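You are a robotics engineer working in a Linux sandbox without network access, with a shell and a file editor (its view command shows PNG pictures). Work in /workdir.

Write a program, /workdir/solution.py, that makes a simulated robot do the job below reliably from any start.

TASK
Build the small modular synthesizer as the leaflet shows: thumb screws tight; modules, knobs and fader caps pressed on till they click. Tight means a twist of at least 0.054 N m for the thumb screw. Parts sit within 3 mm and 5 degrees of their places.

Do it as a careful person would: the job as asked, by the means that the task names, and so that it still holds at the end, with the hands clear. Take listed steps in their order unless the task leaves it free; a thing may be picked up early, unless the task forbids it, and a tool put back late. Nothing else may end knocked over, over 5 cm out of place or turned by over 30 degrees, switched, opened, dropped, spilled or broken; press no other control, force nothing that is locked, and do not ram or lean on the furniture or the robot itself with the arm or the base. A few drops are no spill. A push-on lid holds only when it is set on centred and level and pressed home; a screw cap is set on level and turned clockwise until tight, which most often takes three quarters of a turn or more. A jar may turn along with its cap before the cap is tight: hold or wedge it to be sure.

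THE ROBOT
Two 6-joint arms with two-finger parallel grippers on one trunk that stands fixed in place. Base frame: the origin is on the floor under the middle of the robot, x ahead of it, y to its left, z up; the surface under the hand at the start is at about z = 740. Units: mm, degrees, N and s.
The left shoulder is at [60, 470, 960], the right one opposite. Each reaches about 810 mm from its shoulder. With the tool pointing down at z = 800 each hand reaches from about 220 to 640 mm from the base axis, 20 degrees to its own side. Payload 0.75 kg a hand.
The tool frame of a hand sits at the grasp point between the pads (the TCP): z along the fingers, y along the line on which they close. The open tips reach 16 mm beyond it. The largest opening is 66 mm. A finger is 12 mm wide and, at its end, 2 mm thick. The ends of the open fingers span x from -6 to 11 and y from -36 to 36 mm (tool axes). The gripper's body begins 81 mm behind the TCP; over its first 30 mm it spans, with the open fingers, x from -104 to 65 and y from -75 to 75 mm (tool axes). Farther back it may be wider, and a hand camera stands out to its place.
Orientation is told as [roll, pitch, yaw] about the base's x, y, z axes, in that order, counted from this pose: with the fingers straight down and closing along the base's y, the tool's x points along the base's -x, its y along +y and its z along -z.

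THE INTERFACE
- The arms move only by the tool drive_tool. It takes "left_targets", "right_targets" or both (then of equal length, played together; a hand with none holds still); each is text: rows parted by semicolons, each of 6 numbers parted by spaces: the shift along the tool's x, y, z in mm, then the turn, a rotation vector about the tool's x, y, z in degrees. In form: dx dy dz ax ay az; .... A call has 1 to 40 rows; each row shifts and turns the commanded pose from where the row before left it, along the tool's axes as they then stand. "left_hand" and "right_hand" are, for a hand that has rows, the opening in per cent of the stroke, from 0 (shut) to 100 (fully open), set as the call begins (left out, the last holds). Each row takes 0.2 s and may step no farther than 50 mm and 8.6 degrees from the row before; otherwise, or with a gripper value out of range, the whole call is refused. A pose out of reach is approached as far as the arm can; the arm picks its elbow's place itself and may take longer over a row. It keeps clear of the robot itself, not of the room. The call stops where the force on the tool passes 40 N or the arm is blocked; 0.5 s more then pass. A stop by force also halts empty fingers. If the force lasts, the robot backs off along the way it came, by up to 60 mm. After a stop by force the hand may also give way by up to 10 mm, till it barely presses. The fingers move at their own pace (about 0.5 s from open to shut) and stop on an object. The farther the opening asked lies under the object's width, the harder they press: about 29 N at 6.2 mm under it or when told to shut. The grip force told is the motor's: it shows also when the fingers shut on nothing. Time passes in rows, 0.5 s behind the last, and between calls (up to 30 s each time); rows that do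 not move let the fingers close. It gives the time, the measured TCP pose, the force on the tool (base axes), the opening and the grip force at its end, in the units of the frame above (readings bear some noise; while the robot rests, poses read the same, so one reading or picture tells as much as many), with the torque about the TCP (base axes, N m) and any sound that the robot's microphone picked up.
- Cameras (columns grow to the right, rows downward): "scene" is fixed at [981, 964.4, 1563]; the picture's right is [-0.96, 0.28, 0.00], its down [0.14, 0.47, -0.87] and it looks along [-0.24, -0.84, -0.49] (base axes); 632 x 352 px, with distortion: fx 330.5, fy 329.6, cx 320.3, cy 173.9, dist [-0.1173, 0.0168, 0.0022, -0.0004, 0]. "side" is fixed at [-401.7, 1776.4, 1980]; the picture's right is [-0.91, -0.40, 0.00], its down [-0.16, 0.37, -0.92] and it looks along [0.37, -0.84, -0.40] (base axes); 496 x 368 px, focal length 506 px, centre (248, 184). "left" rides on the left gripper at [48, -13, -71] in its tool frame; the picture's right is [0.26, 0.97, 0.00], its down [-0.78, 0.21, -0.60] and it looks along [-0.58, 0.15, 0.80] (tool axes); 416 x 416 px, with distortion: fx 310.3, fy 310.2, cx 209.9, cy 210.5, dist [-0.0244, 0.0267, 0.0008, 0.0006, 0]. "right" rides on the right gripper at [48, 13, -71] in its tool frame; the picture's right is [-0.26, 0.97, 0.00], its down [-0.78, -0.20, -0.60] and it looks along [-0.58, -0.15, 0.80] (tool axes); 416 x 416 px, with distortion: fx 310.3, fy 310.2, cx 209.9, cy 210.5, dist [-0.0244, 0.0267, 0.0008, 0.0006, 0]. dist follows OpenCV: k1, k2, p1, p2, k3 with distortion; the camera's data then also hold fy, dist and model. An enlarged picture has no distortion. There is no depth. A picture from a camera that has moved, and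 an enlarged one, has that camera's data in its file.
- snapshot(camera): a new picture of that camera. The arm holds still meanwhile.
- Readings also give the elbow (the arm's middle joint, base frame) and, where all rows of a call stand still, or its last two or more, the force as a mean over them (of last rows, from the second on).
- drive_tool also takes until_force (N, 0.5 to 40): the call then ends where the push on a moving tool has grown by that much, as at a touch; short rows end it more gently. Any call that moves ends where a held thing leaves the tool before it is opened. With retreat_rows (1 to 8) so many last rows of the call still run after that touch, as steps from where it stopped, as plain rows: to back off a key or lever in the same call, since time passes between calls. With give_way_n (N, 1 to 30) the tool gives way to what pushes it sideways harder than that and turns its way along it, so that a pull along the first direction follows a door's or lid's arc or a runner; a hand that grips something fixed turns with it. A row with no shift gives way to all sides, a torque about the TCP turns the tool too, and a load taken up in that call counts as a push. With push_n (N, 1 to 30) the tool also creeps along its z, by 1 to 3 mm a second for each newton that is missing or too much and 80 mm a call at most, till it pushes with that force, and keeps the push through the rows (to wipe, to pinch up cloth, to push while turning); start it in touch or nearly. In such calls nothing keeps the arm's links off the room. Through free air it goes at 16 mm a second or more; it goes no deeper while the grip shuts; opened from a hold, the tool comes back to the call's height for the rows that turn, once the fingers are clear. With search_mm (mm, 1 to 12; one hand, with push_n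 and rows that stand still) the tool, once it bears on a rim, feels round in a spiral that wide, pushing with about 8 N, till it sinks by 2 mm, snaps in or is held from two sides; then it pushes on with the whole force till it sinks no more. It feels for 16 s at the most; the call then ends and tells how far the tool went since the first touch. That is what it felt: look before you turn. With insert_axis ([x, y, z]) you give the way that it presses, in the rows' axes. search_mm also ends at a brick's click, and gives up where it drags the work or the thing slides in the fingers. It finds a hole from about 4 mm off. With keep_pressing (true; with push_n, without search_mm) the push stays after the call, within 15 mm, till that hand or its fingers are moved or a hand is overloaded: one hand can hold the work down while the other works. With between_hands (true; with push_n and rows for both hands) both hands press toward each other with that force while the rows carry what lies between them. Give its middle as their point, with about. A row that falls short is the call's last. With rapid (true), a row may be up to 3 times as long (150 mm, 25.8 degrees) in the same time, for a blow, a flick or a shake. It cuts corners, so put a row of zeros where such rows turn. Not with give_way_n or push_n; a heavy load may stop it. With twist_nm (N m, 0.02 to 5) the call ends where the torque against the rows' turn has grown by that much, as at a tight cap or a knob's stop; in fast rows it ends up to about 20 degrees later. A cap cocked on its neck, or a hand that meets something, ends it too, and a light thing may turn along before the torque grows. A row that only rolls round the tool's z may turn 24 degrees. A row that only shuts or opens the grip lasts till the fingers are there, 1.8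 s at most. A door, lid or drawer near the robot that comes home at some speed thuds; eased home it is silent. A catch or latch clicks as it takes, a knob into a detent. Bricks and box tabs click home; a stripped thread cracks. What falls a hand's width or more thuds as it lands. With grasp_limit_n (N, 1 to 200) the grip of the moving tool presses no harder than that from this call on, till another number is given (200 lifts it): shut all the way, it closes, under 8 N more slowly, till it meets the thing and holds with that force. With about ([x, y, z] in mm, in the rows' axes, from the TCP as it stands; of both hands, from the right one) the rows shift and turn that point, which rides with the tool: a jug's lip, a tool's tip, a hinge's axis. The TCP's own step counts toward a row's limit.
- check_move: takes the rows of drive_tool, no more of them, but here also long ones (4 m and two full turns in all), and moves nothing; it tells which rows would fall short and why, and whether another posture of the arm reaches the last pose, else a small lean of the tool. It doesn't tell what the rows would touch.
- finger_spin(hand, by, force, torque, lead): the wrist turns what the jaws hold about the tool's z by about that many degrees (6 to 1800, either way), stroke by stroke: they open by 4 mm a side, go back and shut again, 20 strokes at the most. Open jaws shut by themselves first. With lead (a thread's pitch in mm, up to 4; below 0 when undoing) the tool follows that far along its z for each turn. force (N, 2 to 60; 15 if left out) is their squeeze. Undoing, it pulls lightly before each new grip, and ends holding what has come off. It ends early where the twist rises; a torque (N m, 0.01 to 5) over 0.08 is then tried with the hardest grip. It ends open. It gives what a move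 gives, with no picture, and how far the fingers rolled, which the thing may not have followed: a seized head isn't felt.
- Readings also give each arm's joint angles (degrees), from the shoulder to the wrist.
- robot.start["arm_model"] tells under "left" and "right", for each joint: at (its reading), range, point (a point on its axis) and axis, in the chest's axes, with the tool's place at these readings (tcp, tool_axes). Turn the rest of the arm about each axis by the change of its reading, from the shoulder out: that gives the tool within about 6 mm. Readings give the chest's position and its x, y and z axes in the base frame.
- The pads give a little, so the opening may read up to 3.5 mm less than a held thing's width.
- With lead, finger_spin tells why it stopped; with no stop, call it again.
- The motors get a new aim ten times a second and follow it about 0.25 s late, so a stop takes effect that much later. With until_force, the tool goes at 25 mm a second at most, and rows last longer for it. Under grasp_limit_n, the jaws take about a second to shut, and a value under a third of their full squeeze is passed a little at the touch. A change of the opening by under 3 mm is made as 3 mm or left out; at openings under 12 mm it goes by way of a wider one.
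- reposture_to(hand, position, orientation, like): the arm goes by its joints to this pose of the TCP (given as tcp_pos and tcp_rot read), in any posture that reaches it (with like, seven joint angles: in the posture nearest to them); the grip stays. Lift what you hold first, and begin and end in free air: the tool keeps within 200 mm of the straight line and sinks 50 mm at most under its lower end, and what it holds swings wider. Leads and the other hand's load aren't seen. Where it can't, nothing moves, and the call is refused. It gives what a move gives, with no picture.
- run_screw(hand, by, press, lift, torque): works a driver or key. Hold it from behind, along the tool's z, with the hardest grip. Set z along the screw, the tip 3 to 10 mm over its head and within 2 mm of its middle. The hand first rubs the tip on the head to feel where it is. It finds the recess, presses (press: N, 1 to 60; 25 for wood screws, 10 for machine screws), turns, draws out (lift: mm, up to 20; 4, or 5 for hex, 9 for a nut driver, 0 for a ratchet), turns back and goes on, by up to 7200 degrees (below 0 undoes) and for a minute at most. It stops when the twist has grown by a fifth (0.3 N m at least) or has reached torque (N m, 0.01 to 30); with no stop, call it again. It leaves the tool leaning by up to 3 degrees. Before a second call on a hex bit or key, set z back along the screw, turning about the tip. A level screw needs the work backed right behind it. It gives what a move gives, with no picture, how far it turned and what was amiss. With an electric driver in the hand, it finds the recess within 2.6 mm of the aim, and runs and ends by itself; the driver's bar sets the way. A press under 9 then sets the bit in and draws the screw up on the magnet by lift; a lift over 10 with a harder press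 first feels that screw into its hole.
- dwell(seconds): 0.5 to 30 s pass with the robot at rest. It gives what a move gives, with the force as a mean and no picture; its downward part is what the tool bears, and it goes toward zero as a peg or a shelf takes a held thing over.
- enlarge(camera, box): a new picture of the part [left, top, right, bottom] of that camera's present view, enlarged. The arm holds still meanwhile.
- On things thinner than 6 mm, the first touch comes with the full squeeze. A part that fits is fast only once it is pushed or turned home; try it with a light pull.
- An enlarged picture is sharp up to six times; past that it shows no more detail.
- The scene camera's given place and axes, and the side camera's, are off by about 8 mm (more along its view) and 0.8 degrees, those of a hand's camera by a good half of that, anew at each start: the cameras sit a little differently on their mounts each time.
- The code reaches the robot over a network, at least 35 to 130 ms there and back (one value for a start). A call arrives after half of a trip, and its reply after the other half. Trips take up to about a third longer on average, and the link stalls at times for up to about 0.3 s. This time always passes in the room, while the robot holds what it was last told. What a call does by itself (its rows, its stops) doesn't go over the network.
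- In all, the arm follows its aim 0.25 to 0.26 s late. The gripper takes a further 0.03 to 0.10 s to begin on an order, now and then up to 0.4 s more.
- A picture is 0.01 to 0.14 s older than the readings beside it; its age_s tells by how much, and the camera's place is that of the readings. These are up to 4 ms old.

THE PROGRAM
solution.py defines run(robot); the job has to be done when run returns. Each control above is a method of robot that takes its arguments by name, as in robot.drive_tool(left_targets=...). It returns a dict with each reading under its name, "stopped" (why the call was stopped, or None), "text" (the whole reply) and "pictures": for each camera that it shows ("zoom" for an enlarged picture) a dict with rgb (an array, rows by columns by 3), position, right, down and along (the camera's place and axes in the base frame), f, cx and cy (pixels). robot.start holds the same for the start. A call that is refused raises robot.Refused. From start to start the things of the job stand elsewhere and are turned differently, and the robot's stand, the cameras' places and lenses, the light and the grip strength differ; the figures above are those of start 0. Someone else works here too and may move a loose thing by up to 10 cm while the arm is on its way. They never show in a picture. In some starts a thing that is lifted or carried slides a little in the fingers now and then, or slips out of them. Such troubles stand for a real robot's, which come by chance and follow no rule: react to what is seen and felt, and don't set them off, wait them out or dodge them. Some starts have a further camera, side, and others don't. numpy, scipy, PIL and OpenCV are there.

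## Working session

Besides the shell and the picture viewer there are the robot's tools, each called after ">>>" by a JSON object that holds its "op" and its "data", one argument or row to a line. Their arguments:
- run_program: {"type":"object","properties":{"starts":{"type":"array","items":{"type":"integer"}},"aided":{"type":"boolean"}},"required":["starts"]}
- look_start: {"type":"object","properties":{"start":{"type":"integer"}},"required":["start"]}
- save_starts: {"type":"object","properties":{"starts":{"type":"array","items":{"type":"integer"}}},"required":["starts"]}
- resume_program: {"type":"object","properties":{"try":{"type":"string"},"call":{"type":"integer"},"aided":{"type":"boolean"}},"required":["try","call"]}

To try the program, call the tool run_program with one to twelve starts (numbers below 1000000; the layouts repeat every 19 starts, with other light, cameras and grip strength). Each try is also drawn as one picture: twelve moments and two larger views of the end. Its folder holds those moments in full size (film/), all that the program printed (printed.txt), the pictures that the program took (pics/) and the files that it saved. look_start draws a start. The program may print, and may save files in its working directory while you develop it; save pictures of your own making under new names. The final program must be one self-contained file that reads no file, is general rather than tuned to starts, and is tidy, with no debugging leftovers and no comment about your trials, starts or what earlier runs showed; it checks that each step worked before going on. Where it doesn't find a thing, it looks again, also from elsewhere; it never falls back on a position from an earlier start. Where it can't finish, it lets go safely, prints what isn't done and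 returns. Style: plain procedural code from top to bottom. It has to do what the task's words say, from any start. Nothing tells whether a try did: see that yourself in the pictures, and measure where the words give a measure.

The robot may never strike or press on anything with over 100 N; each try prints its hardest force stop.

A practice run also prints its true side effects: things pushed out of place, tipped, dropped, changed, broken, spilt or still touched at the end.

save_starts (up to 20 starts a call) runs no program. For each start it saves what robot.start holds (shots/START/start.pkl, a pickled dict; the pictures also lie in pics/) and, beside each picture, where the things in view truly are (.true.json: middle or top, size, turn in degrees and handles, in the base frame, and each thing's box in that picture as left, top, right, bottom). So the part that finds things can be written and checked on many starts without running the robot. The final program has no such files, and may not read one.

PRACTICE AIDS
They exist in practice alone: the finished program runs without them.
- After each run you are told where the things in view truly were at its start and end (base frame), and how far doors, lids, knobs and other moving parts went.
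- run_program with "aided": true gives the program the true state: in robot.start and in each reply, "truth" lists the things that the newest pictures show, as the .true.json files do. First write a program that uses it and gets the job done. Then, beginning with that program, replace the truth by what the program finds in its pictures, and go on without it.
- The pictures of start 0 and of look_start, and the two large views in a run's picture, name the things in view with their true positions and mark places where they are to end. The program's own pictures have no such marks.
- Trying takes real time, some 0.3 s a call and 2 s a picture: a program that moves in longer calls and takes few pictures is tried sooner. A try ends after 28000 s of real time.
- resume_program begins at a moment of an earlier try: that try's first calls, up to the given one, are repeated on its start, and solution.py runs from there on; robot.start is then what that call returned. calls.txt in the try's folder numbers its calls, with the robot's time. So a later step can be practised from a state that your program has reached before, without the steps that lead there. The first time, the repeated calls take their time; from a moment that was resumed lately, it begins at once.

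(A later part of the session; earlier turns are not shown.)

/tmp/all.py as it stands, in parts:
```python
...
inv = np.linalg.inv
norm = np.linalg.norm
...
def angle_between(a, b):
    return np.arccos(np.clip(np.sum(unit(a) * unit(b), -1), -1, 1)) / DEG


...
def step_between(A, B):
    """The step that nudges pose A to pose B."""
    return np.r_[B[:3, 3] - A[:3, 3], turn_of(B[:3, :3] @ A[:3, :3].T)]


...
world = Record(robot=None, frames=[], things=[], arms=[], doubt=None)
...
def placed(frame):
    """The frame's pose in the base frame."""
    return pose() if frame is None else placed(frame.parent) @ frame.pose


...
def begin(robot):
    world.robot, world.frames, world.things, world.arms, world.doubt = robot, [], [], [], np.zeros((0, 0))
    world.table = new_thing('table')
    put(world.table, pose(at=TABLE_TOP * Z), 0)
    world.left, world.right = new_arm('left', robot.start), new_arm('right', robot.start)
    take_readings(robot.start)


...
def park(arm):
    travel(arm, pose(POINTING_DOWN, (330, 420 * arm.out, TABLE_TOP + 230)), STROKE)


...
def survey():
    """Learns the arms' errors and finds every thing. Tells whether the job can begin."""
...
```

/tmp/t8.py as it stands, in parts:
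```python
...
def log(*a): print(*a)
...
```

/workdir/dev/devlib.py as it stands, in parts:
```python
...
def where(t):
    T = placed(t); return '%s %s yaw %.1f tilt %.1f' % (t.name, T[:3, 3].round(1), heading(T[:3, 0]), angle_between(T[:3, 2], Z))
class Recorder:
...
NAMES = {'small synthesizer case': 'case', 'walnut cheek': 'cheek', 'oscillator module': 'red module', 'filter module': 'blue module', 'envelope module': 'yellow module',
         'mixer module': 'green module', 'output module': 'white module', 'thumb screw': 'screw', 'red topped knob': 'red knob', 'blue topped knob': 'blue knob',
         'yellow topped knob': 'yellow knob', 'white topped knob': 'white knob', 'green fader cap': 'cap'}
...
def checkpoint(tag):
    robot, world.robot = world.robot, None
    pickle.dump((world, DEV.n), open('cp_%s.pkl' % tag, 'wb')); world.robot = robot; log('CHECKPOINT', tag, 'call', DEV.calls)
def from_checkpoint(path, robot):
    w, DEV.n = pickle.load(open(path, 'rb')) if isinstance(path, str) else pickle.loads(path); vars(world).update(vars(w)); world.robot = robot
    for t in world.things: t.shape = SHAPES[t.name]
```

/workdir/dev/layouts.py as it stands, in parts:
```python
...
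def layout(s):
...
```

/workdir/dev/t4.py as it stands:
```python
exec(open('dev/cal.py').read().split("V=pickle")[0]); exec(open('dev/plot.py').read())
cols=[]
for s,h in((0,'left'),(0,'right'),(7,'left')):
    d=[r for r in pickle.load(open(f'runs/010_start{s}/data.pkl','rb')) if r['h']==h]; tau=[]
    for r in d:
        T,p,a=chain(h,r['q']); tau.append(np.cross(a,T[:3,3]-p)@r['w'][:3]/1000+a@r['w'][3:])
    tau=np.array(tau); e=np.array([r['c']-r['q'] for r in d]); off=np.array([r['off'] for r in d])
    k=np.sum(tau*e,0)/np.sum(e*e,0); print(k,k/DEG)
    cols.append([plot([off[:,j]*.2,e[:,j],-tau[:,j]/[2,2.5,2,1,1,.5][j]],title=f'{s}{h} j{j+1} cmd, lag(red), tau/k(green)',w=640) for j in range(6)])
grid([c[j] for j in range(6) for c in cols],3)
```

```bash
cd /workdir; cat src/65_survey.py src/70_plan.py; cat dev/devlib.py dev/e2.py build.py
```

```text
# ---------------------------------------------------------------- looking round the table

OVERVIEW = 380.0  # distance of the camera for a wide view


def slanted(bearing, lean=30):
    return about(2, bearing) @ about(1, lean) @ Z


def look(arm, point, distance=OVERVIEW, direction=Z, size=None):
    """Aims the camera, takes a picture and updates the model from it."""
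    aim_camera(arm, point, distance, direction)
    view = picture(arm) if size is None else picture(arm, point, size)
    observe(view)
    log_view(view, 'look')  # dev
    return frozen(view)


def table_spots(arm):
    """Points whose wide views cover an arm's half of the table."""
    return [np.array([x, y * arm.out, TABLE_TOP]) for x, y in ((450, 250), (320, 330), (570, 330), (320, 120), (520, 60), (430, 470))]


def learn_fingers(arm):
    """Finds how the camera sits on the hand. In the mean of several views only the fingers stay sharp."""
    views = []
    for x, y in ((330, 400), (420, 250), (300, 150), (450, 60), (330, -20), (470, -30)):
        aim_camera(arm, np.array([x, y * arm.out, TABLE_TOP]), OVERVIEW)
        views.append(picture(arm))
    blend = Record(**{**vars(views[-1]), 'rgb': np.mean([view.rgb for view in views], 0)})
    fit(blend, arm.fingers)
    log_view(blend, 'fingers')  # dev
    return [frozen(view) for view in views[3:]]


def learn_joints(arm):
    """Finds the errors of an arm's readings from views of the case from several sides."""
    supports = []
    for along, distance, bearing, lean in ((0, 380, 0, 0), (0, 330, 180, 30), (-40, 280, 90, 35), (40, 280, 135, 15), (-80, 240, -90, 10)):
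        aim_camera(arm, apply(placed(world.case), (along * arm.out, 0, 30)), distance, slanted(bearing * arm.out, lean))
        view = picture(arm)
        fit(view, known_things(), 10, picture_shift(view))
        log_view(view, 'joints')  # dev
        supports.append(world.case.support or 0)
    return min(supports) > 0.6


def find_case(arm, views):
    """Finds the case with an arm whose errors aren't known yet, and learns them on it."""
    case, middle = world.case, np.array([430, 0, TABLE_TOP])
    for view in views:
        for options in sightings(evidence(view, case), case, middle, 300, 2)[:1]:
            saved = belief()
            aim_camera(arm, apply(options[0], 30 * Z), OVERVIEW + 40)
            near = picture(arm)
            clues = evidence(frozen(near), case)
            options = sum(sightings(clues, case, options[0][:3, 3], 120, 2), options[:1])
            put(case, best_pose(case, [clues], options).pose, leeway(case, 80))
            fit(near, known_things(), 8)
            if learn_joints(arm):
                return True
            restore(saved)
            case.known = False
    return False


def shows_colour(thing, all_clues, T):
    """Whether a knob's coloured top shows in one of the views."""
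    for clues in all_clues:
        pixels, paint = outline(clues, thing, T, 2)
        top = paint == clues.key
        if top.sum() > 0.08 * len(top) and looked_up(clues.maps, clues.key, pixels[top]) > 0.15:
            return True
    return False


def examine(arm, thing, T):
    """Looks closely, from two or three sides, for the thing near pose T, and takes it to be there if it fits."""
    size, point, all_clues, options = extent(thing), T[:3, 3], [], [T]
    thing.known, bearing = False, heading(arm.shoulder[:3, 3] - point)
    sides = [slanted(bearing + 60, 25), slanted(bearing - 60, 30)]
    for side in sides:
        all_clues.append(evidence(look(arm, point, max(200 + size, 2.2 * size), side, 30 + 3.2 * size), thing))
        options += sum(sightings(all_clues[-1], thing, point, 10 + size / 2, 1), [])
        if len(all_clues) < 2:
            continue
        best = best_pose(thing, all_clues, options)
        if best.area < 0.08 or best.support < 0.52:
            return False
        rivals = [other for other in world.things if other.family == thing.family == 'knob' and not other.known and other.name != thing.name]
        if size < 30 and abs(best.pose[2, 2]) < 0.7 and len(sides) < 4 and max(best.pose[:3, 2] @ one for one in sides) < 0.45:
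            sides.append(slanted(heading(best.pose[:3, 2]), 45))
            options = [best.pose]
        elif not rivals or shows_colour(thing, all_clues, best.pose):
            put(thing, best.pose, leeway(thing, 0.7 + size / 100))
    return thing.known


def find(arm, thing, views, plainly=False):
    """Searches for a thing in the wide views at hand, then in new ones, which are added to them.
    With plainly, it only tries the first views and what clearly shows in them."""
    spots, tried = table_spots(arm), []
    if thing.known:
        spots.insert(0, placed(thing)[:3, 3])
    thing.known = False
    for k in range(2 if plainly else 2 * len(spots)):
        spot = spots[k % len(spots)]
        if k == len(views):
            views.append(look(arm, spot, OVERVIEW, slanted(100 * k, 25 * (k >= len(spots)))))
        clues = evidence(views[k], thing)
        for options in sightings(clues, thing, spot, 240)[:2]:
            point = options[0][:3, 3]
            if plainly and thing.family == 'knob' and not shows_colour(thing, [clues], options[0]):
                continue
            if point[0] > TABLE_EDGE and all(norm(point - other) > extent(thing) for other in tried):
                tried.append(point)
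                if examine(arm, thing, options[0]):
                    return True
    return False


def find_leaflet(views):
    """The leaflet only has to be kept clear of. Around it all is warmer in colour or darker."""
    border = np.r_[np.linspace((-200, -96, 1), (200, -96, 1), 24), *(np.linspace((210 * s, -91, 10), (210 * s, 30, 250), 12) for s in SIGNS)]
    outward = np.repeat([-Y, -X, X], [24, 12, 12], 0)
    best = np.array([720.0, 0, -90])
    for stride in (1, 0.3):
        trials = best + stride * np.array(list(itertools.product(range(-90, 91, 10), range(-200, 201, 20), range(-24, 25, 3))))
        poses, scores = pose(about(2, trials[:, 2]), trials * [1, 1, 0] + TABLE_TOP * Z), 0
        for view in views:
            pixels = [project(view, apply(poses, border + s * 11 * stride * outward)) for s in (1, -1)]
            change = np.subtract(*(colours_at(np.log(cv2.blur(view.rgb, (3, 3)) + 12), side) for side in pixels))
            contrast = np.maximum((change[..., 0] - change[..., 2]) / 0.12 * (change[..., 2] < 0.3), -change[..., 2] / 0.8)
            scores = scores + np.mean(np.clip(contrast, 0, 1) * in_picture(view, pixels[0]), 1)
        best = trials[scores.argmax()]
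    put(new_thing('leaflet'), poses[scores.argmax()], 0)
    log('leaflet', best, scores.max())  # dev
    return scores.max() > 0.8


def find_holder(arm):
    """The holder is under those modules that lie level and in line."""
    holder = new_thing('holder')
    poses = np.array([placed(thing) for thing in known_things() if thing.family == 'module'] or [pose()])
    T = poses[np.argmin(cdist(poses[:, :3, 3], poses[:, :3, 3]).sum(1))]
    examine(arm, holder, pose(about(2, heading(T[:3, 0])), (*T[:2, 3], TABLE_TOP)))


def survey():
    """Learns the arms' errors and finds every thing. Tells whether the job can begin."""
    left, right = world.left, world.right
    world.case = new_thing('case')
    park(right)
    if not find_case(left, learn_fingers(left)):
        return False
    if not find_leaflet([look(left, np.array([600, y, TABLE_TOP]), 480, slanted(180, 30)) for y in (-100, 130)]):
        return False
    views = []
    for colour in MODULES:
        find(left, new_thing(colour + ' module'), views)
    find_holder(left)
    park(left)
    learn_fingers(right)
    if not learn_joints(right):
        return False
    views = []
    knobs = [colour + ' knob' for colour in MODULES if colour != 'green' for _ in MODULES[colour][2]]
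    parts = [new_thing(kind) for kind in ['board'] + ['cheek'] * 2 + knobs + ['cap'] * 2 + ['screw'] * 5]
    for plainly in (True, False):
        for part in parts:
            if not part.known:
                find(right, part, views, plainly and extent(part) < 30)
    return True


# ---------------------------------------------------------------- planning grasps

def grasps_of(family):
    """The ways to pinch a thing: the tool's poses in the thing's axes, the widths held and what each way costs."""
    leans, rows = range(-180, 180, 10), []
    pinches = {  # heading of the closing line, width, place of the fingertips, their depth beyond it, leans, cost
        'module': [(yaw, 10.4, (0, 53, 9), 3, range(-50, 51, 10), 0) for yaw in (0, 180)],
        'cheek': [(90, 16, (0, y, z), 0, leans, abs(y) / 40) for y in range(-60, 61, 20) for z in (15, 9, -9)],
        'screw': [(0, 14, (0, 0, 0), depth, leans, cost) for depth, cost in ((4, 0), (2, 0.3))],
        'knob': [(0, 18, (0, 0, 0), depth, leans, cost) for depth, cost in ((3, 0), (1.5, 0.3))],
        'cap': [(yaw, width, (0, 0, 0), depth, leans, cost) for yaw, width in ((0, 18), (90, 12))
                for depth, cost in ((2.5, 0), (0.5, 0.2), (-1.5, 0.5))],
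    }
    for yaw, width, place, depth, angles, cost in pinches[family]:
        rows += [(pose(about(2, yaw) @ about(1, lean) @ POINTING_DOWN, place) @ pose(at=depth * Z - TIP), width, cost) for lean in angles]
    return Record(**dict(zip(('poses', 'widths', 'costs'), map(np.array, zip(*rows)))))


def twins(family):
    """The turns about its own axis that leave a thing as it was."""
    return pose(about(2, np.arange(0, 360, {'screw': 15, 'knob': 15, 'cap': 180, 'cheek': 180}.get(family, 360))))


def way_out(T):
    """The direction, as nearly up as the fingers allow, in which the tool comes and goes."""
    return unit(Z - T[2, 1] * T[:3, 1])


def surroundings(but=()):
    """The shapes and poses of the things on the table and of the robot's body."""
    things = known_things([world.left.tool, world.right.tool, *but])
    return [(thing.shape, placed(thing)) for thing in things] + [(ROBOT_BODY, pose())]


def best_opening(arm, scene, T, width):
    """The clearance of the hand on its way to a grasp, and the opening that gives it."""
    way = shifted(T, np.array([[0], [7], [20], [45]]) * way_out(T))
    return max((min(room(arm, scene, way, width + extra).min(), 4), width + extra) for extra in (4, 7, 13))


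def station(thing, T, grasps, lean_cost=1.0, rolls=(0,), cost=0):
    """A pose of a thing, with what each grasp costs each arm there. Collisions are only looked for later."""
    rolled = pose(at=TIP) @ pose(about(0, rolls)) @ pose(at=-TIP)
    tools = ((T @ twins(thing.family))[:, None, None] @ grasps.poses @ rolled[:, None]).reshape(-1, len(grasps.poses), 4, 4)
    lean = angle_between(tools[..., :3, 2], -Z)
    cost = (cost + lean_cost * (lean / 45) ** 2 + (tools[..., 2, 1] / 0.35) ** 2 + grasps.costs / 2
            + np.resize(np.abs(rolls) / 8, len(tools))[:, None])
    cost[(apply(tools, HAND_BODY['corners'].reshape(-1, 3))[..., 2].min(-1) < TABLE_TOP) | (lean > 75)] = np.inf
    costs = np.array([cost + 1.5 * strain(angles_for(arm, tools)) + 0.5 * strain(angles_for(arm, shifted(tools, 25 * Z))) for arm in world.arms])
    return Record(pose=T, tools=tools, costs=costs, openings={}, scene=None)


def free_spots(thing):
    """Places on the table to set a thing down: one for each arm and one between them."""
    spots = np.insert(grid(np.arange(250, 540, 15), np.arange(-420, 421, 15)).reshape(-1, 2), 2, TABLE_TOP + 5, 1)
    size = extent(thing)
    gaps = np.minimum(clearance(scenery(surroundings([thing, world.table])), spots, size + 80), spots[:, 0] - TABLE_EDGE + 30) - size
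    reach = np.array([np.maximum(abs(norm(spots[:, :2] - arm.shoulder[:2, 3], axis=1) - 430) - 80, 0) for arm in world.arms])
    return [spots[np.argmax(gaps - 0.4 * far - 500 * (gaps < 12))] - 5 * Z for far in (*reach, reach.max(0))]


def free_rack_holes():
    boards = [placed(thing) for thing in known_things() if thing.family == 'board']
    others = scenery([(thing.shape, placed(thing)) for thing in known_things() if thing.family != 'board'])
    return [hole for T in boards for hole in apply(T, RACK_HOLES) if clearance(others, hole + 8 * Z) > 10]


def way_stations(thing, grasps):
    """The poses in which a thing can be left to be grasped anew."""
    rests = {'cheek': [(UPRIGHT, 23, 0), (ON_SIDE, 8, 0), (ON_END, 70, 1), (ON_END.T, 70, 1)], 'module': [],
             'screw': [(ON_SIDE, 7, 0)]}.get(thing.family, [(R, height, 0) for R, height, _ in RESTS[thing.family][1:]])
    stations = [station(thing, pose(about(2, yaw) @ R, spot + height * Z), grasps, cost=cost)
                for spot in free_spots(thing) for R, height, cost in rests
                for yaw in range(0, 360 // len(twins(thing.family)) if abs(R[2, 2]) > 0.9 else 360, 30)]
    if thing.family == 'screw':
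        stations += [station(thing, pose(at=hole + 8.5 * Z), grasps, cost=0.5) for hole in free_rack_holes()]
    return stations


def plan(thing, goal):
    """The first carry of the cheapest series, three at most, that brings a thing to its goal; or None."""
    grasps, around = grasps_of(thing.family), surroundings([thing])
    stations = [station(thing, placed(thing), grasps, rolls=(0,) if thing.family in ('screw', 'knob') else (0, -8, 8, -16, 16, -24, 24)),
                station(thing, goal, grasps, 6.0), *way_stations(thing, grasps)]
    costs = np.array([one.costs.min(1).ravel() for one in stations])
    for _ in range(4000):
        to_go = [costs[1]]  # for each arm and grasp, with the thing in hand and 0, 1 or 2 stops ahead
        for _ in range(2):
            to_go.append(np.min(costs[2:] + np.min(costs[2:] + to_go[-1], 1, keepdims=True) + 2, 0, initial=np.inf))
        stops = np.argmin([np.min(costs[0] + ahead) for ahead in to_go])
        if np.min(costs[0] + to_go[stops]) == np.inf:
            break
        steps, at = [], 0
        for left in range(stops, -1, -1):
            hold = np.argmin(costs[at] + to_go[left])
            then = 2 + np.argmin(costs[2:, hold] + np.min(costs[2:] + to_go[left - 1], 1)) if left else 1
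            steps, at = steps + [(at, hold), (then, hold)], then
        ends = []
        for at, hold in steps:
            one, (side, grasp) = stations[at], divmod(hold, len(grasps.poses))
            key = side, one.costs[side, :, grasp].argmin(), grasp
            if key in one.openings:
                ends.append(Record(arm=world.arms[side], tool=one.tools[key[1:]], opening=one.openings[key], target=one.pose,
                                   grasp=grasps.poses[grasp], width=grasps.widths[grasp]))
                continue
            one.scene = one.scene or scenery(around + [(thing.shape, one.pose)])
            gap, one.openings[key] = best_opening(world.arms[side], one.scene, one.tools[key[1:]], grasps.widths[grasp])
            one.costs[key] += np.inf if gap < 0.4 else 0.5 * max(3 - gap, 0) ** 2
            costs[at] = one.costs.min(1).ravel()
        if len(ends) == len(steps):
            log_plan(thing, ends, np.min(costs[0] + to_go[stops]), sum(len(one.openings) for one in stations))  # dev
            return Record(**{**vars(ends[0]), 'target': ends[1].tool @ inv(ends[1].grasp), 'final': stops == 0})
    return None


# ---------------------------------------------------------------- dev only
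import pickle, time, os
np.set_printoptions(precision=2, suppress=True, linewidth=220)
LOG = open(os.environ.get('DEVLOG', 'log.txt'), 'w')
DEV = Record(n=0, t=0, calls=0, truth=[], reply=None, save=True)
def log(*a): print('%6.1f' % DEV.t, *a, file=LOG, flush=True)
def log_reply(arm, r, aim, rows):
    DEV.t = r['time']; DEV.reply = r
    extra = [l for l in r['text'].split('\n') if not l.startswith(('left_', 'right_', 'time', 'chest', 'head', 'left joints', 'right joints'))]
    log('   .', arm.name[0], rows, apply(placed(arm.tool), TIP).round(1), 'lag', (aim - arm.links.angles), 'F', arm.force.round(0), 'w', arm.width, r[arm.name + '_grip_force'], *extra)
def draw(view, text=''):
    im = cv2.resize(np.clip(view.rgb, 0, 255).astype(np.uint8), (624, 624), interpolation=cv2.INTER_CUBIC)[..., ::-1].copy(); z = 624 / view.size[0]
    if hasattr(view, 'edges'):
        for u, f in zip(project(view, view.edges.point) * 0 + view.edges.pixel, view.found):
            cv2.circle(im, tuple(np.round(((u + .5) * z - .5) * 16).astype(int)), 14, (0, 255, 0) if f else (255, 0, 255), -1, cv2.LINE_AA, 4)
    cv2.putText(im, text, (4, 616), 0, .6, (0, 255, 255), 1, cv2.LINE_AA)
    return im
def where(t):
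    T = placed(t); return '%s %s yaw %.1f tilt %.1f' % (t.name, T[:3, 3].round(1), heading(T[:3, 0]), angle_between(T[:3, 2], Z))
class Recorder:
    def __init__(s, robot):
        s.robot, s.start, s.Refused, s.f = robot, robot.start, robot.Refused, open('calls.pkl', 'wb'); pickle.dump(robot.start, s.f)
    def __getattr__(s, name):
        def call(**kw):
            r = getattr(s.robot, name)(**kw); DEV.calls += 1
            pics = {k: {**p, 'rgb': cv2.imencode('.png', p['rgb'])[1]} for k, p in (r.get('pictures') or {}).items()}
            pickle.dump((name, kw, {**r, 'pictures': pics}), s.f); s.f.flush()
            if r.get('truth'): DEV.truth = r['truth']
            return r
        return call


NAMES = {'small synthesizer case': 'case', 'walnut cheek': 'cheek', 'oscillator module': 'red module', 'filter module': 'blue module', 'envelope module': 'yellow module',
         'mixer module': 'green module', 'output module': 'white module', 'thumb screw': 'screw', 'red topped knob': 'red knob', 'blue topped knob': 'blue knob',
         'yellow topped knob': 'yellow knob', 'white topped knob': 'white knob', 'green fader cap': 'cap'}
def load_calls(path):
    f = open(path + '/calls.pkl', 'rb'); start = pickle.load(f); calls = []
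    while True:
        try: name, kw, r = pickle.load(f)
        except Exception: break
        calls.append((name, kw, r))
    return start, calls
def decoded(p): return {**p, 'rgb': cv2.imdecode(p['rgb'], 1)}
def true_pose(t):
    kind = NAMES.get(t['name'], {'module holder': 'holder', 'knob board': 'board'}.get(t['name']))
    if kind is None or t['tilt'] > 1: return kind, None
    dz = {'case': -22, 'holder': -17, 'module': 3, 'screw': 6.5, 'board': -10.5}.get(kind.split()[-1], 0)
    return kind, pose(about(2, t['yaw']), np.add(t['centre'], dz * Z))
def sheet(ims, path, cols=3):
    ims = ims + [ims[0] * 0] * (-len(ims) % cols)
    cv2.imwrite(path, np.vstack([np.hstack(ims[i:i + cols]) for i in range(0, len(ims), cols)]))
def wire(im, view, thing, T, colour, text=''):
    z = im.shape[1] / view.size[0]
    for c in thing.shape['corners'][:4 if thing.family in ('module', 'case', 'board') else 3]:
        u = (project(view, apply(T, c)) + .5) * z - .5
        for a, b in BLOCK_EDGES: cv2.line(im, tuple(np.clip(u[a] * 8, -1e6, 1e6).astype(int)), tuple(np.clip(u[b] * 8, -1e6, 1e6).astype(int)), colour, 1, cv2.LINE_AA, 3)
    cv2.putText(im, text, tuple(np.clip(project(view, T[:3, 3]) * z + 10, -1e4, 1e4).astype(int)), 0, .5, (255, 255, 255), 1, cv2.LINE_AA)
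def colour_stats(v, stats, but=()):
    likeness(v); sc = scene_of(known_things(but)); px = grid(np.arange(0, v.size[0], 2), np.arange(0, v.size[1], 2)); _, first, facing = rendered(v, sc, px)
    paint = sc['paint'][first]; seen = colours_at(v.rgb, px)
    for k, n in enumerate(PAINTS):
        for up in (0, 1):
            m = cv2.erode(np.uint8((paint == k) & ((facing[..., 2] > .7) == up)), np.ones((3, 3))) > 0
            if m.sum() > 8: stats.setdefault((n, up), []).append(np.median(np.log(seen[m] + 12) - v.tint, 0))
def show_stats(stats):
    for (n, up), a in sorted(stats.items()):
        a = np.array(a); g = a - np.log(np.add(PAINT[n], 12)); l = g.mean(1); c = g - l[:, None]
        print('%-7s' % n, 'top ' if up else 'side', '%3d' % len(a), (np.exp(np.median(a, 0)) - 12).round(0), 'light', np.percentile(l, [3, 50, 97]), 'chroma', np.median(c, 0), 'sd', c.std(0))
def log_view(view, text=''):
    DEV.n += 1
    log('view', DEV.n, text, ' '.join('%s:%.2f' % (t.name.replace(' ', '_'), t.support) for t in known_things() if t.support is not None))
    if DEV.save: cv2.imwrite('v%03d.jpg' % DEV.n, draw(view, '%d %s' % (DEV.n, text)))
def log_fits(thing, all_clues, fits):
    log('fits', thing.name, ' | '.join('s%.2f a%.2f %s tilt %.0f hz %.0f hx %.0f' % (f.support, f.area, f.pose[:3, 3].round(0), angle_between(f.pose[:3, 2], Z), heading(f.pose[:3, 2]), heading(f.pose[:3, 0])) for f in fits[:1] + [g for g in fits if norm(step_between(g.pose, fits[0].pose)[:5]) > 25 or thing.family == 'module' and norm(step_between(g.pose, fits[0].pose)) > 25][:1]))
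    if DEV.save:
        saved = belief(); ims = []; put(thing, fits[0].pose, 0)
        for c in all_clues: fit(c.view, [thing]); ims.append(draw(c.view, thing.name))
        restore(saved); thing.known = False; DEV.n += 1; cv2.imwrite('f%03d.jpg' % DEV.n, np.hstack(ims[-2:]))
def log_plan(thing, ends, cost, checks):
    log('plan', where(thing), 'cost %.1f checks %d' % (cost, checks), ' > '.join('%s %s lean %.0f/%.0f op %.0f' % (e.arm.name[0], e.target[:3, 3].round(), angle_between(e.tool[:3, 2], -Z), np.arcsin(e.tool[2, 1]) / DEG, e.opening - e.width) for e in ends))
def checkpoint(tag):
    robot, world.robot = world.robot, None
    pickle.dump((world, DEV.n), open('cp_%s.pkl' % tag, 'wb')); world.robot = robot; log('CHECKPOINT', tag, 'call', DEV.calls)
def from_checkpoint(path, robot):
    w, DEV.n = pickle.load(open(path, 'rb')) if isinstance(path, str) else pickle.loads(path); vars(world).update(vars(w)); world.robot = robot
    for t in world.things: t.shape = SHAPES[t.name]


def run(robot):
    begin(Recorder(robot)); t0=time.process_time()
    log('survey', survey(), time.process_time()-t0)
    for arm in world.arms: log(arm.name, arm.links.offsets, step_between(arm.shoulder, arm.base.pose))
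    for t in world.things: log('THING', t.known, where(t))
#!/usr/bin/env python3
"""build.py [experiment.py | final]: writes solution.py"""
import glob,sys
src=''.join(open(f).read() for f in sorted(glob.glob('/workdir/src/*.py')))
if sys.argv[1:]==['final']: src=''.join(l for l in src.splitlines(True) if not l.rstrip().endswith('# dev')).rstrip()+'\n'
else: src+=open('/workdir/dev/devlib.py').read()+''.join(open(f).read() for f in sys.argv[1:])
open('/workdir/solution.py','w').write(src); compile(src,'solution.py','exec'); print(len(src.splitlines()),'lines')
```

```bash
cd /workdir; cat > dev/e2.py <<'EOF'


def run(robot):
    begin(Recorder(robot)); t0=time.process_time()
    log('survey', survey(), time.process_time()-t0)
    for arm in world.arms: log(arm.name, arm.links.offsets, step_between(arm.shoulder, arm.base.pose))
    for t in world.things: log('THING', t.known, where(t))
    park(world.right); checkpoint('survey')
EOF
python3 build.py dev/e2.py; cat dev/layouts.py dev/off.py; cat /tmp/t8.py; cat /tmp/t4.py | head -30
```

```text
1368 lines
import json,glob
def layout(s):
    seen={}
    for f in glob.glob(f'/workdir/shots/{s}/pics/*.true.json'):
        for t in json.load(open(f))['things']: seen[(t['name'],tuple(t['centre']))]=t
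    T=list(seen.values()); get=lambda n:[t for t in T if t['name']==n]
    case=true_pose(get('small synthesizer case')[0])[1]; ch=sorted(get('walnut cheek'),key=lambda t:t['centre'][0])
    board=pose(at=(ch[0]['centre'][0]-58,ch[0]['centre'][1],740)); w=get('output module')[0]
    holder=pose(about(2,w['yaw']),(*w['centre'][:2],740))@pose(at=-3*X)
    return case,board,holder,T
import os,glob,sys
os.environ.setdefault('DEVLOG','/dev/stdout'); os.environ['OMP_NUM_THREADS']='1'
_src=''.join(open(f).read() for f in sorted(glob.glob('/workdir/src/*.py')))+open('/workdir/dev/devlib.py').read()
open('/tmp/all.py','w').write(_src); exec(compile(_src,'/tmp/all.py','exec'))
__name__='x'; exec(open('/tmp/t4.py').read())
def log(*a): print(*a)
for run in ('012_start26','012_start21'):
    V,things=setup(run,['case','board','cheek','knob','cap','screw','module']); case=[t for t in world.things if t.name=='case'][0]
    for t in [t for t in world.things if t.name=='cheek']:
        for s in SIGNS:
            t0=time.time(); p=plan(t,placed(case)@pose(at=(141*s,0,31))); print('%.1fs'%(time.time()-t0),p is not None)
        t.known=False
    put(case,pose(about(2,-90),(290,20,740)),0); C=placed(case)
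    for t in world.things:
        if t.family=='module':
            g=C@pose(at=(MODULES[t.name.split()[0]][1],0,46.4)); t0=time.time(); p=plan(t,g); print('%.1fs'%(time.time()-t0),p is not None); put(t,g,0)
    for t in world.things:
        if t.family in('cap','screw','knob') and placed(t)[0,3]<600 and (placed(t)[2,2]<.9 or t.name=='yellow knob'):
            g=C@pose(at={'cap':(54,22,58),'screw':(-98,-57,55),'knob':(-44,20,58)}[t.family]); t0=time.time(); p=plan(t,g); print('%.1fs'%(time.time()-t0),p is not None)
exec(open('/workdir/dev/off.py').read()); DEV.save=False
def setup(run,kinds):
    start,_=load_calls('runs/'+run); begin(Record(start=start)); V,things=pickle.load(open(f'dev/views_{run}.pkl','rb'))
    for v in V.values(): v.rgb=np.float32(v.rgb)
    for n,k,T in things:
        if k and n.split()[-1] in kinds: put(new_thing(n),T,0)
    return V,things
if __name__=='__main__':
  ims=[]
  for run in('012_start21','012_start26','012_start36'):
    V,things=setup(run,['case']); find_leaflet([V[8],V[9]])
    for k in(8,9):
        im=cv2.resize(draw(V[k]),(300,300)); wire(im,V[k],world.things[-1],placed(world.things[-1]),(255,0,255)); ims.append(im)
    for n,k,T in things:
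        if k and n.split()[-1] in('board','cheek','module'): put(new_thing(n),T,0)
    wide=[k for k,v in V.items() if v.focal[0]<315 and k>45 and v.camera[1,3]<0 and v.camera[2,3]>1080][:2]
    for kind in['red knob']*2+['blue knob']*2+['yellow knob','white knob']+['cap']*2+['screw']*5:
        t=new_thing(kind); out=[]; first=None
        for k in wide:
            c=evidence(V[k],t); S=sightings(c,t,np.array([450,-250,740.]),300)
            out+=['|']+['%s %.2f'%(o[0][:2,3].round(0),match(c,t,o[0],30)[0]/extent(t)**2) for o in S[:3]]
            if S and first is None: first=S[0][0]
        print(kind,*out)
        if first is not None: put(t,first,0)
  sheet(ims,'v/a.png',6)
```

View /workdir/start0/pics/000_scene.png

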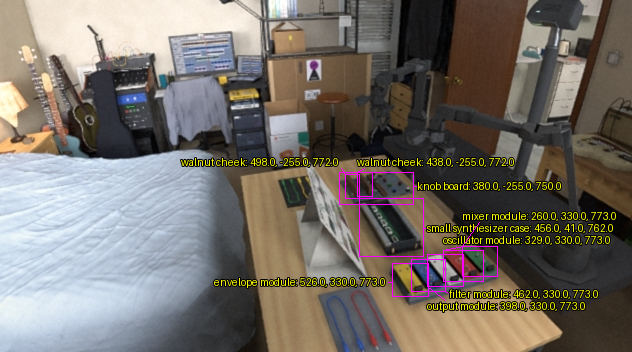

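>>> {"op": "run_program", "data": {
  "starts": [19,26,36],
  "aided": true
}}

```text
start 19: the program ran to its end; ended at 239 s after 157 calls; force stops 0; side effects: none; picture: runs/013_start19/film.png
truly, at the start (base frame, mm): small synthesizer case middle [456.0, 41.0, 762.0], turned -92.0 degrees; walnut cheek middle [438.0, -255.0, 772.0], turned 0.0 degrees; walnut cheek middle [498.0, -255.0, 772.0], turned 0.0 degrees; oscillator module middle [329.0, 330.0, 773.0], turned 0.0 degrees; filter module middle [462.0, 330.0, 773.0], turned 0.0 degrees; envelope module middle [526.0, 330.0, 773.0], turned 0.0 degrees; mixer module middle [260.0, 330.0, 773.0], turned 0.0 degrees; output module middle [398.0, 330.0, 773.0], turned 0.0 degrees; thumb screw middle [408.0, -211.0, 755.0], turned 62.0 degrees; thumb screw middle [352.0, -325.0, 755.0], turned 138.0 degrees; thumb screw middle [375.0, -255.0, 763.0], turned -90.0 degrees; thumb screw middle [375.0, -291.0, 763.0], turned -90.0 degrees; thumb screw middle [406.0, -294.0, 755.0], turned 37.0 degrees; red topped knob middle [265.0, -230.0, 757.0], turned -90.0 degrees; red topped knob middle [320.0, -280.0, 757.0], turned -90.0 degrees; blue topped knob middle [339.0, -368.0, 748.0], turned 80.0 degrees
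truly, at the end (base frame, mm): small synthesizer case middle [456.0, 41.0, 762.0], turned -92.0 degrees; walnut cheek middle [438.0, -255.0, 772.0], turned 0.0 degrees; walnut cheek middle [498.0, -255.0, 772.0], turned 0.0 degrees; oscillator module middle [329.0, 330.0, 773.0], turned 0.0 degrees; filter module middle [462.0, 330.0, 773.0], turned 0.0 degrees; envelope module middle [526.0, 330.0, 773.0], turned 0.0 degrees; mixer module middle [260.0, 330.0, 773.0], turned 0.0 degrees; output module middle [398.0, 330.0, 773.0], turned 0.0 degrees; thumb screw middle [352.0, -325.0, 755.0], turned 138.0 degrees; thumb screw middle [375.0, -255.0, 763.0], turned -90.0 degrees; thumb screw middle [375.0, -291.0, 763.0], turned -90.0 degrees; thumb screw middle [406.0, -294.0, 755.0], turned 37.0 degrees; red topped knob middle [265.0, -230.0, 757.0], turned -90.0 degrees; red topped knob middle [320.0, -280.0, 757.0], turned -90.0 degrees; blue topped knob middle [339.0, -368.0, 748.0], turned 80.0 degrees; blue topped knob middle [320.0, -180.0, 757.0], turned -90.0 degrees

start 26: the program ran to its end; ended at 236 s after 157 calls; force stops 0; side effects: none; picture: runs/013_start26/film.png
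truly, at the start (base frame, mm): small synthesizer case middle [433.0, 38.0, 762.0], turned -81.0 degrees; walnut cheek middle [438.0, -255.0, 772.0], turned 0.0 degrees; walnut cheek middle [598.0, -295.0, 751.0], turned 0.0 degrees; oscillator module middle [337.0, 329.0, 773.0], turned 5.0 degrees; filter module middle [470.0, 340.0, 773.0], turned 5.0 degrees; envelope module middle [592.0, 367.0, 763.0], turned 155.0 degrees; mixer module middle [268.0, 324.0, 773.0], turned 5.0 degrees; output module middle [406.0, 335.0, 773.0], turned 5.0 degrees; thumb screw middle [405.0, -305.0, 755.0], turned -3.0 degrees; thumb screw middle [375.0, -219.0, 763.0], turned -90.0 degrees; thumb screw middle [375.0, -255.0, 763.0], turned -90.0 degrees; thumb screw middle [375.0, -291.0, 763.0], turned -90.0 degrees; thumb screw middle [348.0, -172.0, 755.0], turned 146.0 degrees; red topped knob middle [320.0, -280.0, 757.0], turned -90.0 degrees; yellow topped knob middle [320.0, -330.0, 757.0], turned -90.0 degrees; knob board middle [380.0, -255.0, 750.0], turned -90.0 degrees
truly, at the end (base frame, mm): small synthesizer case middle [433.0, 38.0, 762.0], turned -81.0 degrees; walnut cheek middle [438.0, -255.0, 772.0], turned 0.0 degrees; walnut cheek middle [598.0, -295.0, 751.0], turned 0.0 degrees; oscillator module middle [337.0, 329.0, 773.0], turned 5.0 degrees; filter module middle [470.0, 340.0, 773.0], turned 5.0 degrees; envelope module middle [592.0, 367.0, 763.0], turned 155.0 degrees; mixer module middle [268.0, 324.0, 773.0], turned 5.0 degrees; output module middle [406.0, 335.0, 773.0], turned 5.0 degrees; thumb screw middle [405.0, -305.0, 755.0], turned -3.0 degrees; thumb screw middle [375.0, -255.0, 763.0], turned -90.0 degrees; thumb screw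 middle [375.0, -291.0, 763.0], turned -90.0 degrees; blue topped knob middle [244.0, -374.0, 748.0], turned 176.0 degrees; yellow topped knob middle [320.0, -330.0, 757.0], turned -90.0 degrees; module holder middle [403.0, 335.0, 757.0], turned 5.0 degrees; knob board middle [380.0, -255.0, 750.0], turned -90.0 degrees; yellow plug middle [671.0, -416.0, 751.0], turned 0.0 degrees

start 36: the program ran to its end; ended at 369 s after 227 calls; force stops 0; side effects: none; picture: runs/013_start36/film.png
truly, at the start (base frame, mm): small synthesizer case middle [420.0, -11.0, 762.0], turned -97.0 degrees; walnut cheek middle [438.0, -305.0, 772.0], turned 0.0 degrees; walnut cheek middle [571.0, -286.0, 748.0], turned -9.0 degrees; oscillator module middle [329.0, 279.0, 773.0], turned 15.0 degrees; filter module middle [457.0, 314.0, 773.0], turned 15.0 degrees; envelope module middle [519.0, 330.0, 773.0], turned 15.0 degrees; mixer module middle [262.0, 261.0, 773.0], turned 15.0 degrees; output module middle [395.0, 297.0, 773.0], turned 15.0 degrees; thumb screw middle [403.0, -383.0, 755.0], turned 61.0 degrees; thumb screw middle [398.0, -300.0, 755.0], turned 42.0 degrees; thumb screw middle [400.0, -243.0, 755.0], turned 136.0 degrees; green fader cap middle [429.0, -421.0, 748.0], turned -95.0 degrees; knob board middle [380.0, -305.0, 750.0], turned -90.0 degrees; module holder middle [393.0, 296.0, 757.0], turned 15.0 degrees; yellow patch lead middle [691.0, -360.0, 748.0]; yellow plug middle [671.0, -466.0, 751.0], turned 0.0 degrees
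truly, at the end (base frame, mm): small synthesizer case middle [420.0, -11.0, 762.0], turned -97.0 degrees; walnut cheek middle [438.0, -305.0, 772.0], turned 0.0 degrees; walnut cheek middle [571.0, -286.0, 748.0], turned -9.0 degrees; oscillator module middle [329.0, 279.0, 773.0], turned 15.0 degrees; filter module middle [457.0, 314.0, 773.0], turned 15.0 degrees; envelope module middle [519.0, 330.0, 773.0], turned 15.0 degrees; mixer module middle [262.0, 261.0, 773.0], turned 15.0 degrees; output module middle [395.0, 297.0, 773.0], turned 15.0 degrees; thumb screw middle [403.0, -383.0, 755.0], turned 61.0 degrees; thumb screw middle [398.0, -300.0, 755.0], turned 42.0 degrees; thumb screw middle [348.0, -361.0, 755.0], turned 149.0 degrees; thumb screw middle [400.0, -243.0, 755.0], turned 136.0 degrees; yellow topped knob middle [320.0, -380.0, 757.0], turned -90.0 degrees; white topped knob middle [275.0, -186.0, 748.0], turned -174.0 degrees; green fader cap middle [429.0, -421.0, 748.0], turned -95.0 degrees; module holder middle [393.0, 296.0, 757.0], turned 15.0 degrees
```

```bash
cd /workdir; for s in 19 26 36; do echo == $s; grep -E "survey|leaflet \[|THING|CHECKP" runs/013_start$s/log.txt | grep -v finger | cut -c8-120; done; cat > dev/cmp.py <<'EOF'
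import sys
exec(open('/workdir/dev/off.py').read()); exec(open('/workdir/dev/layouts.py').read())
for run in sys.argv[1:]:
    s=int(run.split('start')[1].strip('/'))%19
    from_checkpoint(f'/workdir/runs/{run}/cp_survey.pkl',None)
    case,board,holder,T=layout(s)
    A=case@inv(placed(world.case)); print(run,'layout',s,'frame',step_between(placed(world.case),case))
    used=set()
    for t in T:
        k=NAMES.get(t['name'])
        if not k or k=='case': continue
        c=[(norm((A@placed(x))[:2,3]-t['centre'][:2]),i) for i,x in enumerate(world.things) if x.name==k and x.known]
        d,i=min(c) if c else (999,-1); used.add(i)
        x=world.things[i]; tl=angle_between(placed(x)[:3,2],Z)
        if d>10 or abs(tl-t['tilt'])>6: print('  BAD',k,t['centre'],'tilt',t['tilt'],'d %.1f'%d,where(x))
    print('  unmatched',[where(x) for i,x in enumerate(world.things) if i not in used and x.name in NAMES.values() and x.name!='case'])
EOF
python3 dev/cmp.py 013_start19 013_start26 013_start36
```

```text
013_start19 layout 0 frame [-4.01 -5.33  0.09  0.01  0.01 -0.11]
  unmatched ['red knob [ 270.3 -225.6  757.4] yaw -0.8 tilt 0.9', 'red knob [ 325.4 -275.6  757.6] yaw -4.7 tilt 1.3', 'blue knob [ 324.9 -175.2  757.2] yaw -6.0 tilt 0.4', 'white knob [ 261.7 -164.6  757.3] yaw -0.0 tilt 0.5', 'cap [ 272.5 -338.8  755.1] yaw -92.0 tilt 84.2', 'cap [ 324.9 -224.5  757.7] yaw 90.4 tilt 1.9']
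013_start26 layout 7 frame [-0.5   2.75  0.15 -0.   -0.01 -0.04]
  unmatched ['red knob [ 241.4 -231.7  757.1] yaw -1.3 tilt 0.4', 'yellow knob [ 317.4 -332.2  757.3] yaw -2.5 tilt 0.5', 'white knob [ 263.8 -181.8  757.4] yaw -0.5 tilt 0.6', 'cap [ 283.9 -250.   755.2] yaw 144.7 tilt 87.1', 'cap [ 318.4 -232.5  757.4] yaw 89.5 tilt 1.9']
013_start36 layout 17 frame [22.79  5.63 -0.03 -0.01 -0.29  0.24]
  BAD cheek [571.0, -286.0, 748.0] tilt 90 d 133.5 cheek [ 415.  -311.   772.1] yaw -0.3 tilt 1.3
  BAD red module [329.0, 279.0, 773.0] tilt 0 d 12.9 red module [319.5 278.8 779.2] yaw 15.0 tilt 0.6
  unmatched ['cheek [ 646.3 -433.5  762. ] yaw 41.6 tilt 85.9', 'blue knob [ 238.4 -279.1  756.9] yaw -3.5 tilt 1.0', 'yellow knob [ 296.6 -385.8  757.2] yaw -5.1 tilt 0.2', 'white knob [ 252.1 -191.3  748.8] yaw -116.8 tilt 91.3', 'cap [ 405.5 -427.1  747.6] yaw -96.9 tilt 178.6', 'cap [ 296.7 -285.8  756.9] yaw 89.6 tilt 0.5']
```

```bash
cd /workdir; sed -i "s/'log.txt'), 'w')/'log.txt'), 'a')/" dev/devlib.py; for s in 19 26 36; do echo == $s; grep -E "survey|leaflet \[|CHECKP" runs/013_start$s/log.txt | cut -c1-120; done; grep -E "fits|THING" runs/013_start36/log.txt | grep -v finger | cut -c1-190
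```

```text
== 19
  30.7 leaflet [713.   52.  -96.9] 1.3183594
 235.7 survey True 47.584452758999994
 235.7 THING True leaflet [713.  52. 740.] yaw -96.9 tilt 0.0
 239.3 CHECKPOINT survey call 157
== 26
  29.1 leaflet [720.   40.  -86.1] 1.3970149
 232.4 survey True 49.052918224
 232.4 THING True leaflet [720.  40. 740.] yaw -86.1 tilt 0.0
 236.0 CHECKPOINT survey call 157
== 36
  29.1 leaflet [696.  -26.  -92.1] 1.3784883
 365.1 survey True 78.239345554
 365.1 THING True leaflet [696. -26. 740.] yaw -92.1 tilt 0.0
 368.6 CHECKPOINT survey call 227
  14.1 fits case s0.77 a1.22 [428. -34. 740.] tilt 0 hz 127 hx -96
  37.5 fits red module s0.66 a0.97 [319. 278. 779.] tilt 1 hz 4 hx 15 | s0.46 a0.83 [321. 278. 776.] tilt 31 hz -174 hx 15
  44.9 fits blue module s0.78 a0.81 [434. 309. 781.] tilt 3 hz 35 hx 14 | s0.44 a0.65 [433. 304. 765.] tilt 27 hz 100 hx 15
  52.2 fits yellow module s0.94 a0.86 [496. 325. 781.] tilt 1 hz 13 hx 14 | s0.44 a0.70 [496. 321. 767.] tilt 22 hz 101 hx 15
  62.2 fits green module s0.78 a0.87 [238. 258. 779.] tilt 0 hz -23 hx 14 | s0.29 a0.61 [236. 262. 776.] tilt 19 hz 55 hx -175
  71.1 fits white module s0.88 a0.82 [372. 293. 781.] tilt 0 hz 13 hx 14 | s0.41 a0.69 [377. 292. 767.] tilt 23 hz 161 hx 12
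  80.5 fits holder s0.65 a-0.04 [370. 291. 740.] tilt 0 hz 121 hx 14
 115.0 fits board s0.77 a1.05 [ 356. -311.  740.] tilt 0 hz 35 hx -0
 123.2 fits cheek s0.51 a0.47 [ 547. -294.  754.] tilt 89 hz -8 hx -78 | s0.20 a0.14 [ 534. -290.  762.] tilt 172 hz -43 hx -13
 131.5 fits cheek s0.78 a0.47 [ 414. -311.  772.] tilt 1 hz 145 hx -0 | s0.59 a0.46 [ 414. -311.  772.] tilt 179 hz -35 hx 180
 139.0 fits cheek s0.48 a0.48 [ 547. -294.  754.] tilt 89 hz -8 hx -73 | s0.20 a0.19 [ 537. -289.  764.] tilt 169 hz -140 hx -21
 156.8 fits cheek s0.56 a0.09 [ 646. -432.  760.] tilt 86 hz 1 hx 51 | s0.46 a0.07 [ 634. -414.  774.] tilt 8 hz -14 hx 1
 163.8 fits red knob s0.76 a1.22 [ 293. -324.  756.] tilt 1 hz 37 hx -1
 171.4 fits blue knob s0.69 a0.87 [ 297. -236.  757.] tilt 1 hz 57 hx -8 | s0.62 a0.20 [ 298. -236.  759.] tilt 175 hz -36 hx -179
 178.4 fits blue knob s0.75 a0.95 [ 238. -279.  757.] tilt 1 hz 79 hx -4 | s0.76 a0.34 [ 239. -279.  756.] tilt 171 hz -50 hx -179
 186.9 fits yellow knob s0.80 a1.12 [ 297. -386.  757.] tilt 1 hz 37 hx -5
 194.4 fits white knob s0.35 a0.02 [ 374. -386.  757.] tilt 5 hz -55 hx 0
 201.4 fits cap s0.97 a0.80 [ 405. -427.  748.] tilt 178 hz -170 hx -95 | s0.81 a0.72 [ 406. -428.  750.] tilt 82 hz -6 hx 84
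 208.7 fits cap s0.98 a1.03 [ 297. -286.  757.] tilt 0 hz -79 hx 90 | s0.71 a0.87 [ 298. -285.  757.] tilt 82 hz -2 hx 88
 215.3 fits screw s0.89 a0.57 [ 326. -223.  756.] tilt 90 hz 124 hx 40 | s0.86 a0.34 [ 325. -224.  756.] tilt 12 hz -8 hx -3
 218.2 fits screw s0.88 a0.54 [ 326. -223.  756.] tilt 89 hz 124 hx 56 | s0.55 a0.48 [ 326. -224.  754.] tilt 178 hz 169 hx 179
 224.6 fits screw s0.45 a0.30 [ 253. -193.  745.] tilt 158 hz -111 hx -179 | s0.35 a0.31 [ 253. -187.  745.] tilt 177 hz 82 hx -178
 231.3 fits screw s0.88 a0.57 [ 382. -245.  756.] tilt 87 hz 43 hx 9 | s0.70 a0.34 [ 382. -245.  752.] tilt 22 hz 107 hx 1
 235.6 fits screw s0.80 a0.51 [ 382. -245.  756.] tilt 88 hz 44 hx -28 | s0.55 a0.19 [ 382. -248.  759.] tilt 21 hz 160 hx 2
 243.3 fits screw s0.39 a0.30 [ 252. -192.  743.] tilt 160 hz -121 hx 179 | s0.29 a0.33 [ 253. -189.  749.] tilt 92 hz 96 hx -126
 250.5 fits screw s0.81 a0.48 [ 379. -311.  755.] tilt 87 hz -48 hx 6 | s0.85 a0.36 [ 377. -311.  756.] tilt 10 hz 64 hx 1
 254.9 fits screw s0.83 a0.33 [ 379. -311.  755.] tilt 88 hz -48 hx -104 | s0.80 a0.24 [ 377. -311.  756.] tilt 12 hz 53 hx -1
 261.3 fits screw s0.25 a0.36 [ 253. -189.  749.] tilt 87 hz 95 hx 88 | s0.38 a0.31 [ 252. -190.  743.] tilt 165 hz -144 hx 179
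 268.9 fits screw s0.41 a0.27 [591. -75. 747.] tilt 173 hz 106 hx 179 | s0.24 a0.32 [590. -76. 746.] tilt 93 hz 87 hx -99
 277.0 fits screw s0.89 a0.45 [ 373. -387.  755.] tilt 91 hz 152 hx -58 | s0.56 a0.45 [ 375. -387.  753.] tilt 175 hz 23 hx -180
 283.2 fits screw s0.43 a0.32 [ 252. -190.  744.] tilt 166 hz -149 hx -180 | s0.40 a0.31 [ 255. -190.  747.] tilt 94 hz 7 hx -150
 291.1 fits screw s0.46 a0.27 [592. -73. 745.] tilt 170 hz 89 hx -179 | s0.28 a0.32 [592. -78. 743.] tilt 80 hz 70 hx 86
 299.5 fits screw s0.86 a0.53 [ 329. -362.  756.] tilt 86 hz 57 hx 87 | s0.58 a0.41 [ 330. -363.  754.] tilt 169 hz -11 hx -180
 302.7 fits screw s0.75 a0.43 [ 329. -362.  756.] tilt 87 hz 57 hx 118 | s0.55 a0.38 [ 328. -364.  755.] tilt 107 hz -120 hx 51
 309.6 fits red knob s0.18 a1.05 [ 636. -283.  749.] tilt 175 hz -140 hx 180 | s0.22 a0.93 [ 638. -280.  746.] tilt 94 hz 140 hx -40
 316.4 fits red knob s0.88 a0.55 [ 252. -192.  749.] tilt 91 hz 95 hx -35 | s0.69 a0.44 [ 252. -192.  748.] tilt 171 hz -119 hx -174
 319.5 fits red knob s0.77 a0.53 [ 252. -192.  749.] tilt 90 hz 96 hx 4 | s0.30 a0.05 [ 254. -199.  748.] tilt 154 hz -80 hx -180
 326.6 fits red knob s0.12 a-0.20 [ 397. -304.  760.] tilt 78 hz 3 hx 7
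 334.8 fits red knob s0.17 a-0.19 [ 699. -500.  751.] tilt 92 hz -73 hx 111
 340.2 fits red knob s0.29 a0.67 [ 631. -490.  767.] tilt 174 hz -49 hx -180 | s0.29 a0.61 [ 630. -488.  772.] tilt 95 hz -78 hx 103
 348.7 fits red knob s0.77 a0.91 [ 230. -423.  747.] tilt 2 hz 5 hx -1
 356.1 fits white knob s0.48 a0.92 [ 634. -280.  746.] tilt 83 hz 2 hx 7 | s0.27 a0.98 [ 633. -283.  749.] tilt 166 hz -44 hx -179
 361.9 fits white knob s0.96 a0.57 [ 252. -191.  749.] tilt 92 hz 95 hx -95 | s0.74 a0.47 [ 252. -192.  748.] tilt 165 hz -157 hx 177
 365.1 fits white knob s0.82 a0.67 [ 252. -191.  749.] tilt 91 hz 96 hx -117 | s0.33 a0.24 [ 253. -194.  742.] tilt 169 hz -25 hx 172
 365.1 THING True table [  0.   0. 740.] yaw 0.0 tilt 0.0
 365.1 THING True case [397.2 -16.6 740. ] yaw -97.2 tilt 0.3
 365.1 THING True leaflet [696. -26. 740.] yaw -92.1 tilt 0.0
 365.1 THING True red module [319.5 278.8 779.2] yaw 15.0 tilt 0.6
 365.1 THING True blue module [434.1 308.3 778.4] yaw 14.9 tilt 0.4
 365.1 THING True yellow module [496.  324.7 778.1] yaw 15.0 tilt 0.9
 365.1 THING True green module [239.3 256.4 778.5] yaw 15.1 tilt 0.8
 365.1 THING True white module [372.2 291.8 778.7] yaw 15.1 tilt 0.4
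 365.1 THING False holder [-0. -0.  0.] yaw 0.0 tilt 0.0
 365.1 THING True board [ 356.7 -310.8  739.9] yaw -0.1 tilt 0.0
 365.1 THING True cheek [ 415.  -311.   772.1] yaw -0.3 tilt 1.3
 365.1 THING True cheek [ 646.3 -433.5  762. ] yaw 41.6 tilt 85.9
 365.1 THING True red knob [ 292.6 -323.9  757.2] yaw -0.9 tilt 0.9
 365.1 THING True red knob [ 229.6 -422.8  747.3] yaw -1.3 tilt 1.8
 365.1 THING True blue knob [ 296.7 -235.8  757.2] yaw -7.7 tilt 0.3
 365.1 THING True blue knob [ 238.4 -279.1  756.9] yaw -3.5 tilt 1.0
 365.1 THING True yellow knob [ 296.6 -385.8  757.2] yaw -5.1 tilt 0.2
 365.1 THING True white knob [ 252.1 -191.3  748.8] yaw -116.8 tilt 91.3
 365.1 THING True cap [ 405.5 -427.1  747.6] yaw -96.9 tilt 178.6
 365.1 THING True cap [ 296.7 -285.8  756.9] yaw 89.6 tilt 0.5
 365.1 THING True screw [ 325.9 -222.7  756. ] yaw 77.8 tilt 86.6
 365.1 THING True screw [ 381.2 -245.3  755.7] yaw -28.8 tilt 88.1
 365.1 THING True screw [ 378.9 -310.9  755.7] yaw -100.7 tilt 87.9
 365.1 THING True screw [ 373.7 -386.7  754.3] yaw -61.3 tilt 90.5
 365.1 THING True screw [ 329.1 -361.6  755.7] yaw 117.5 tilt 86.7
```

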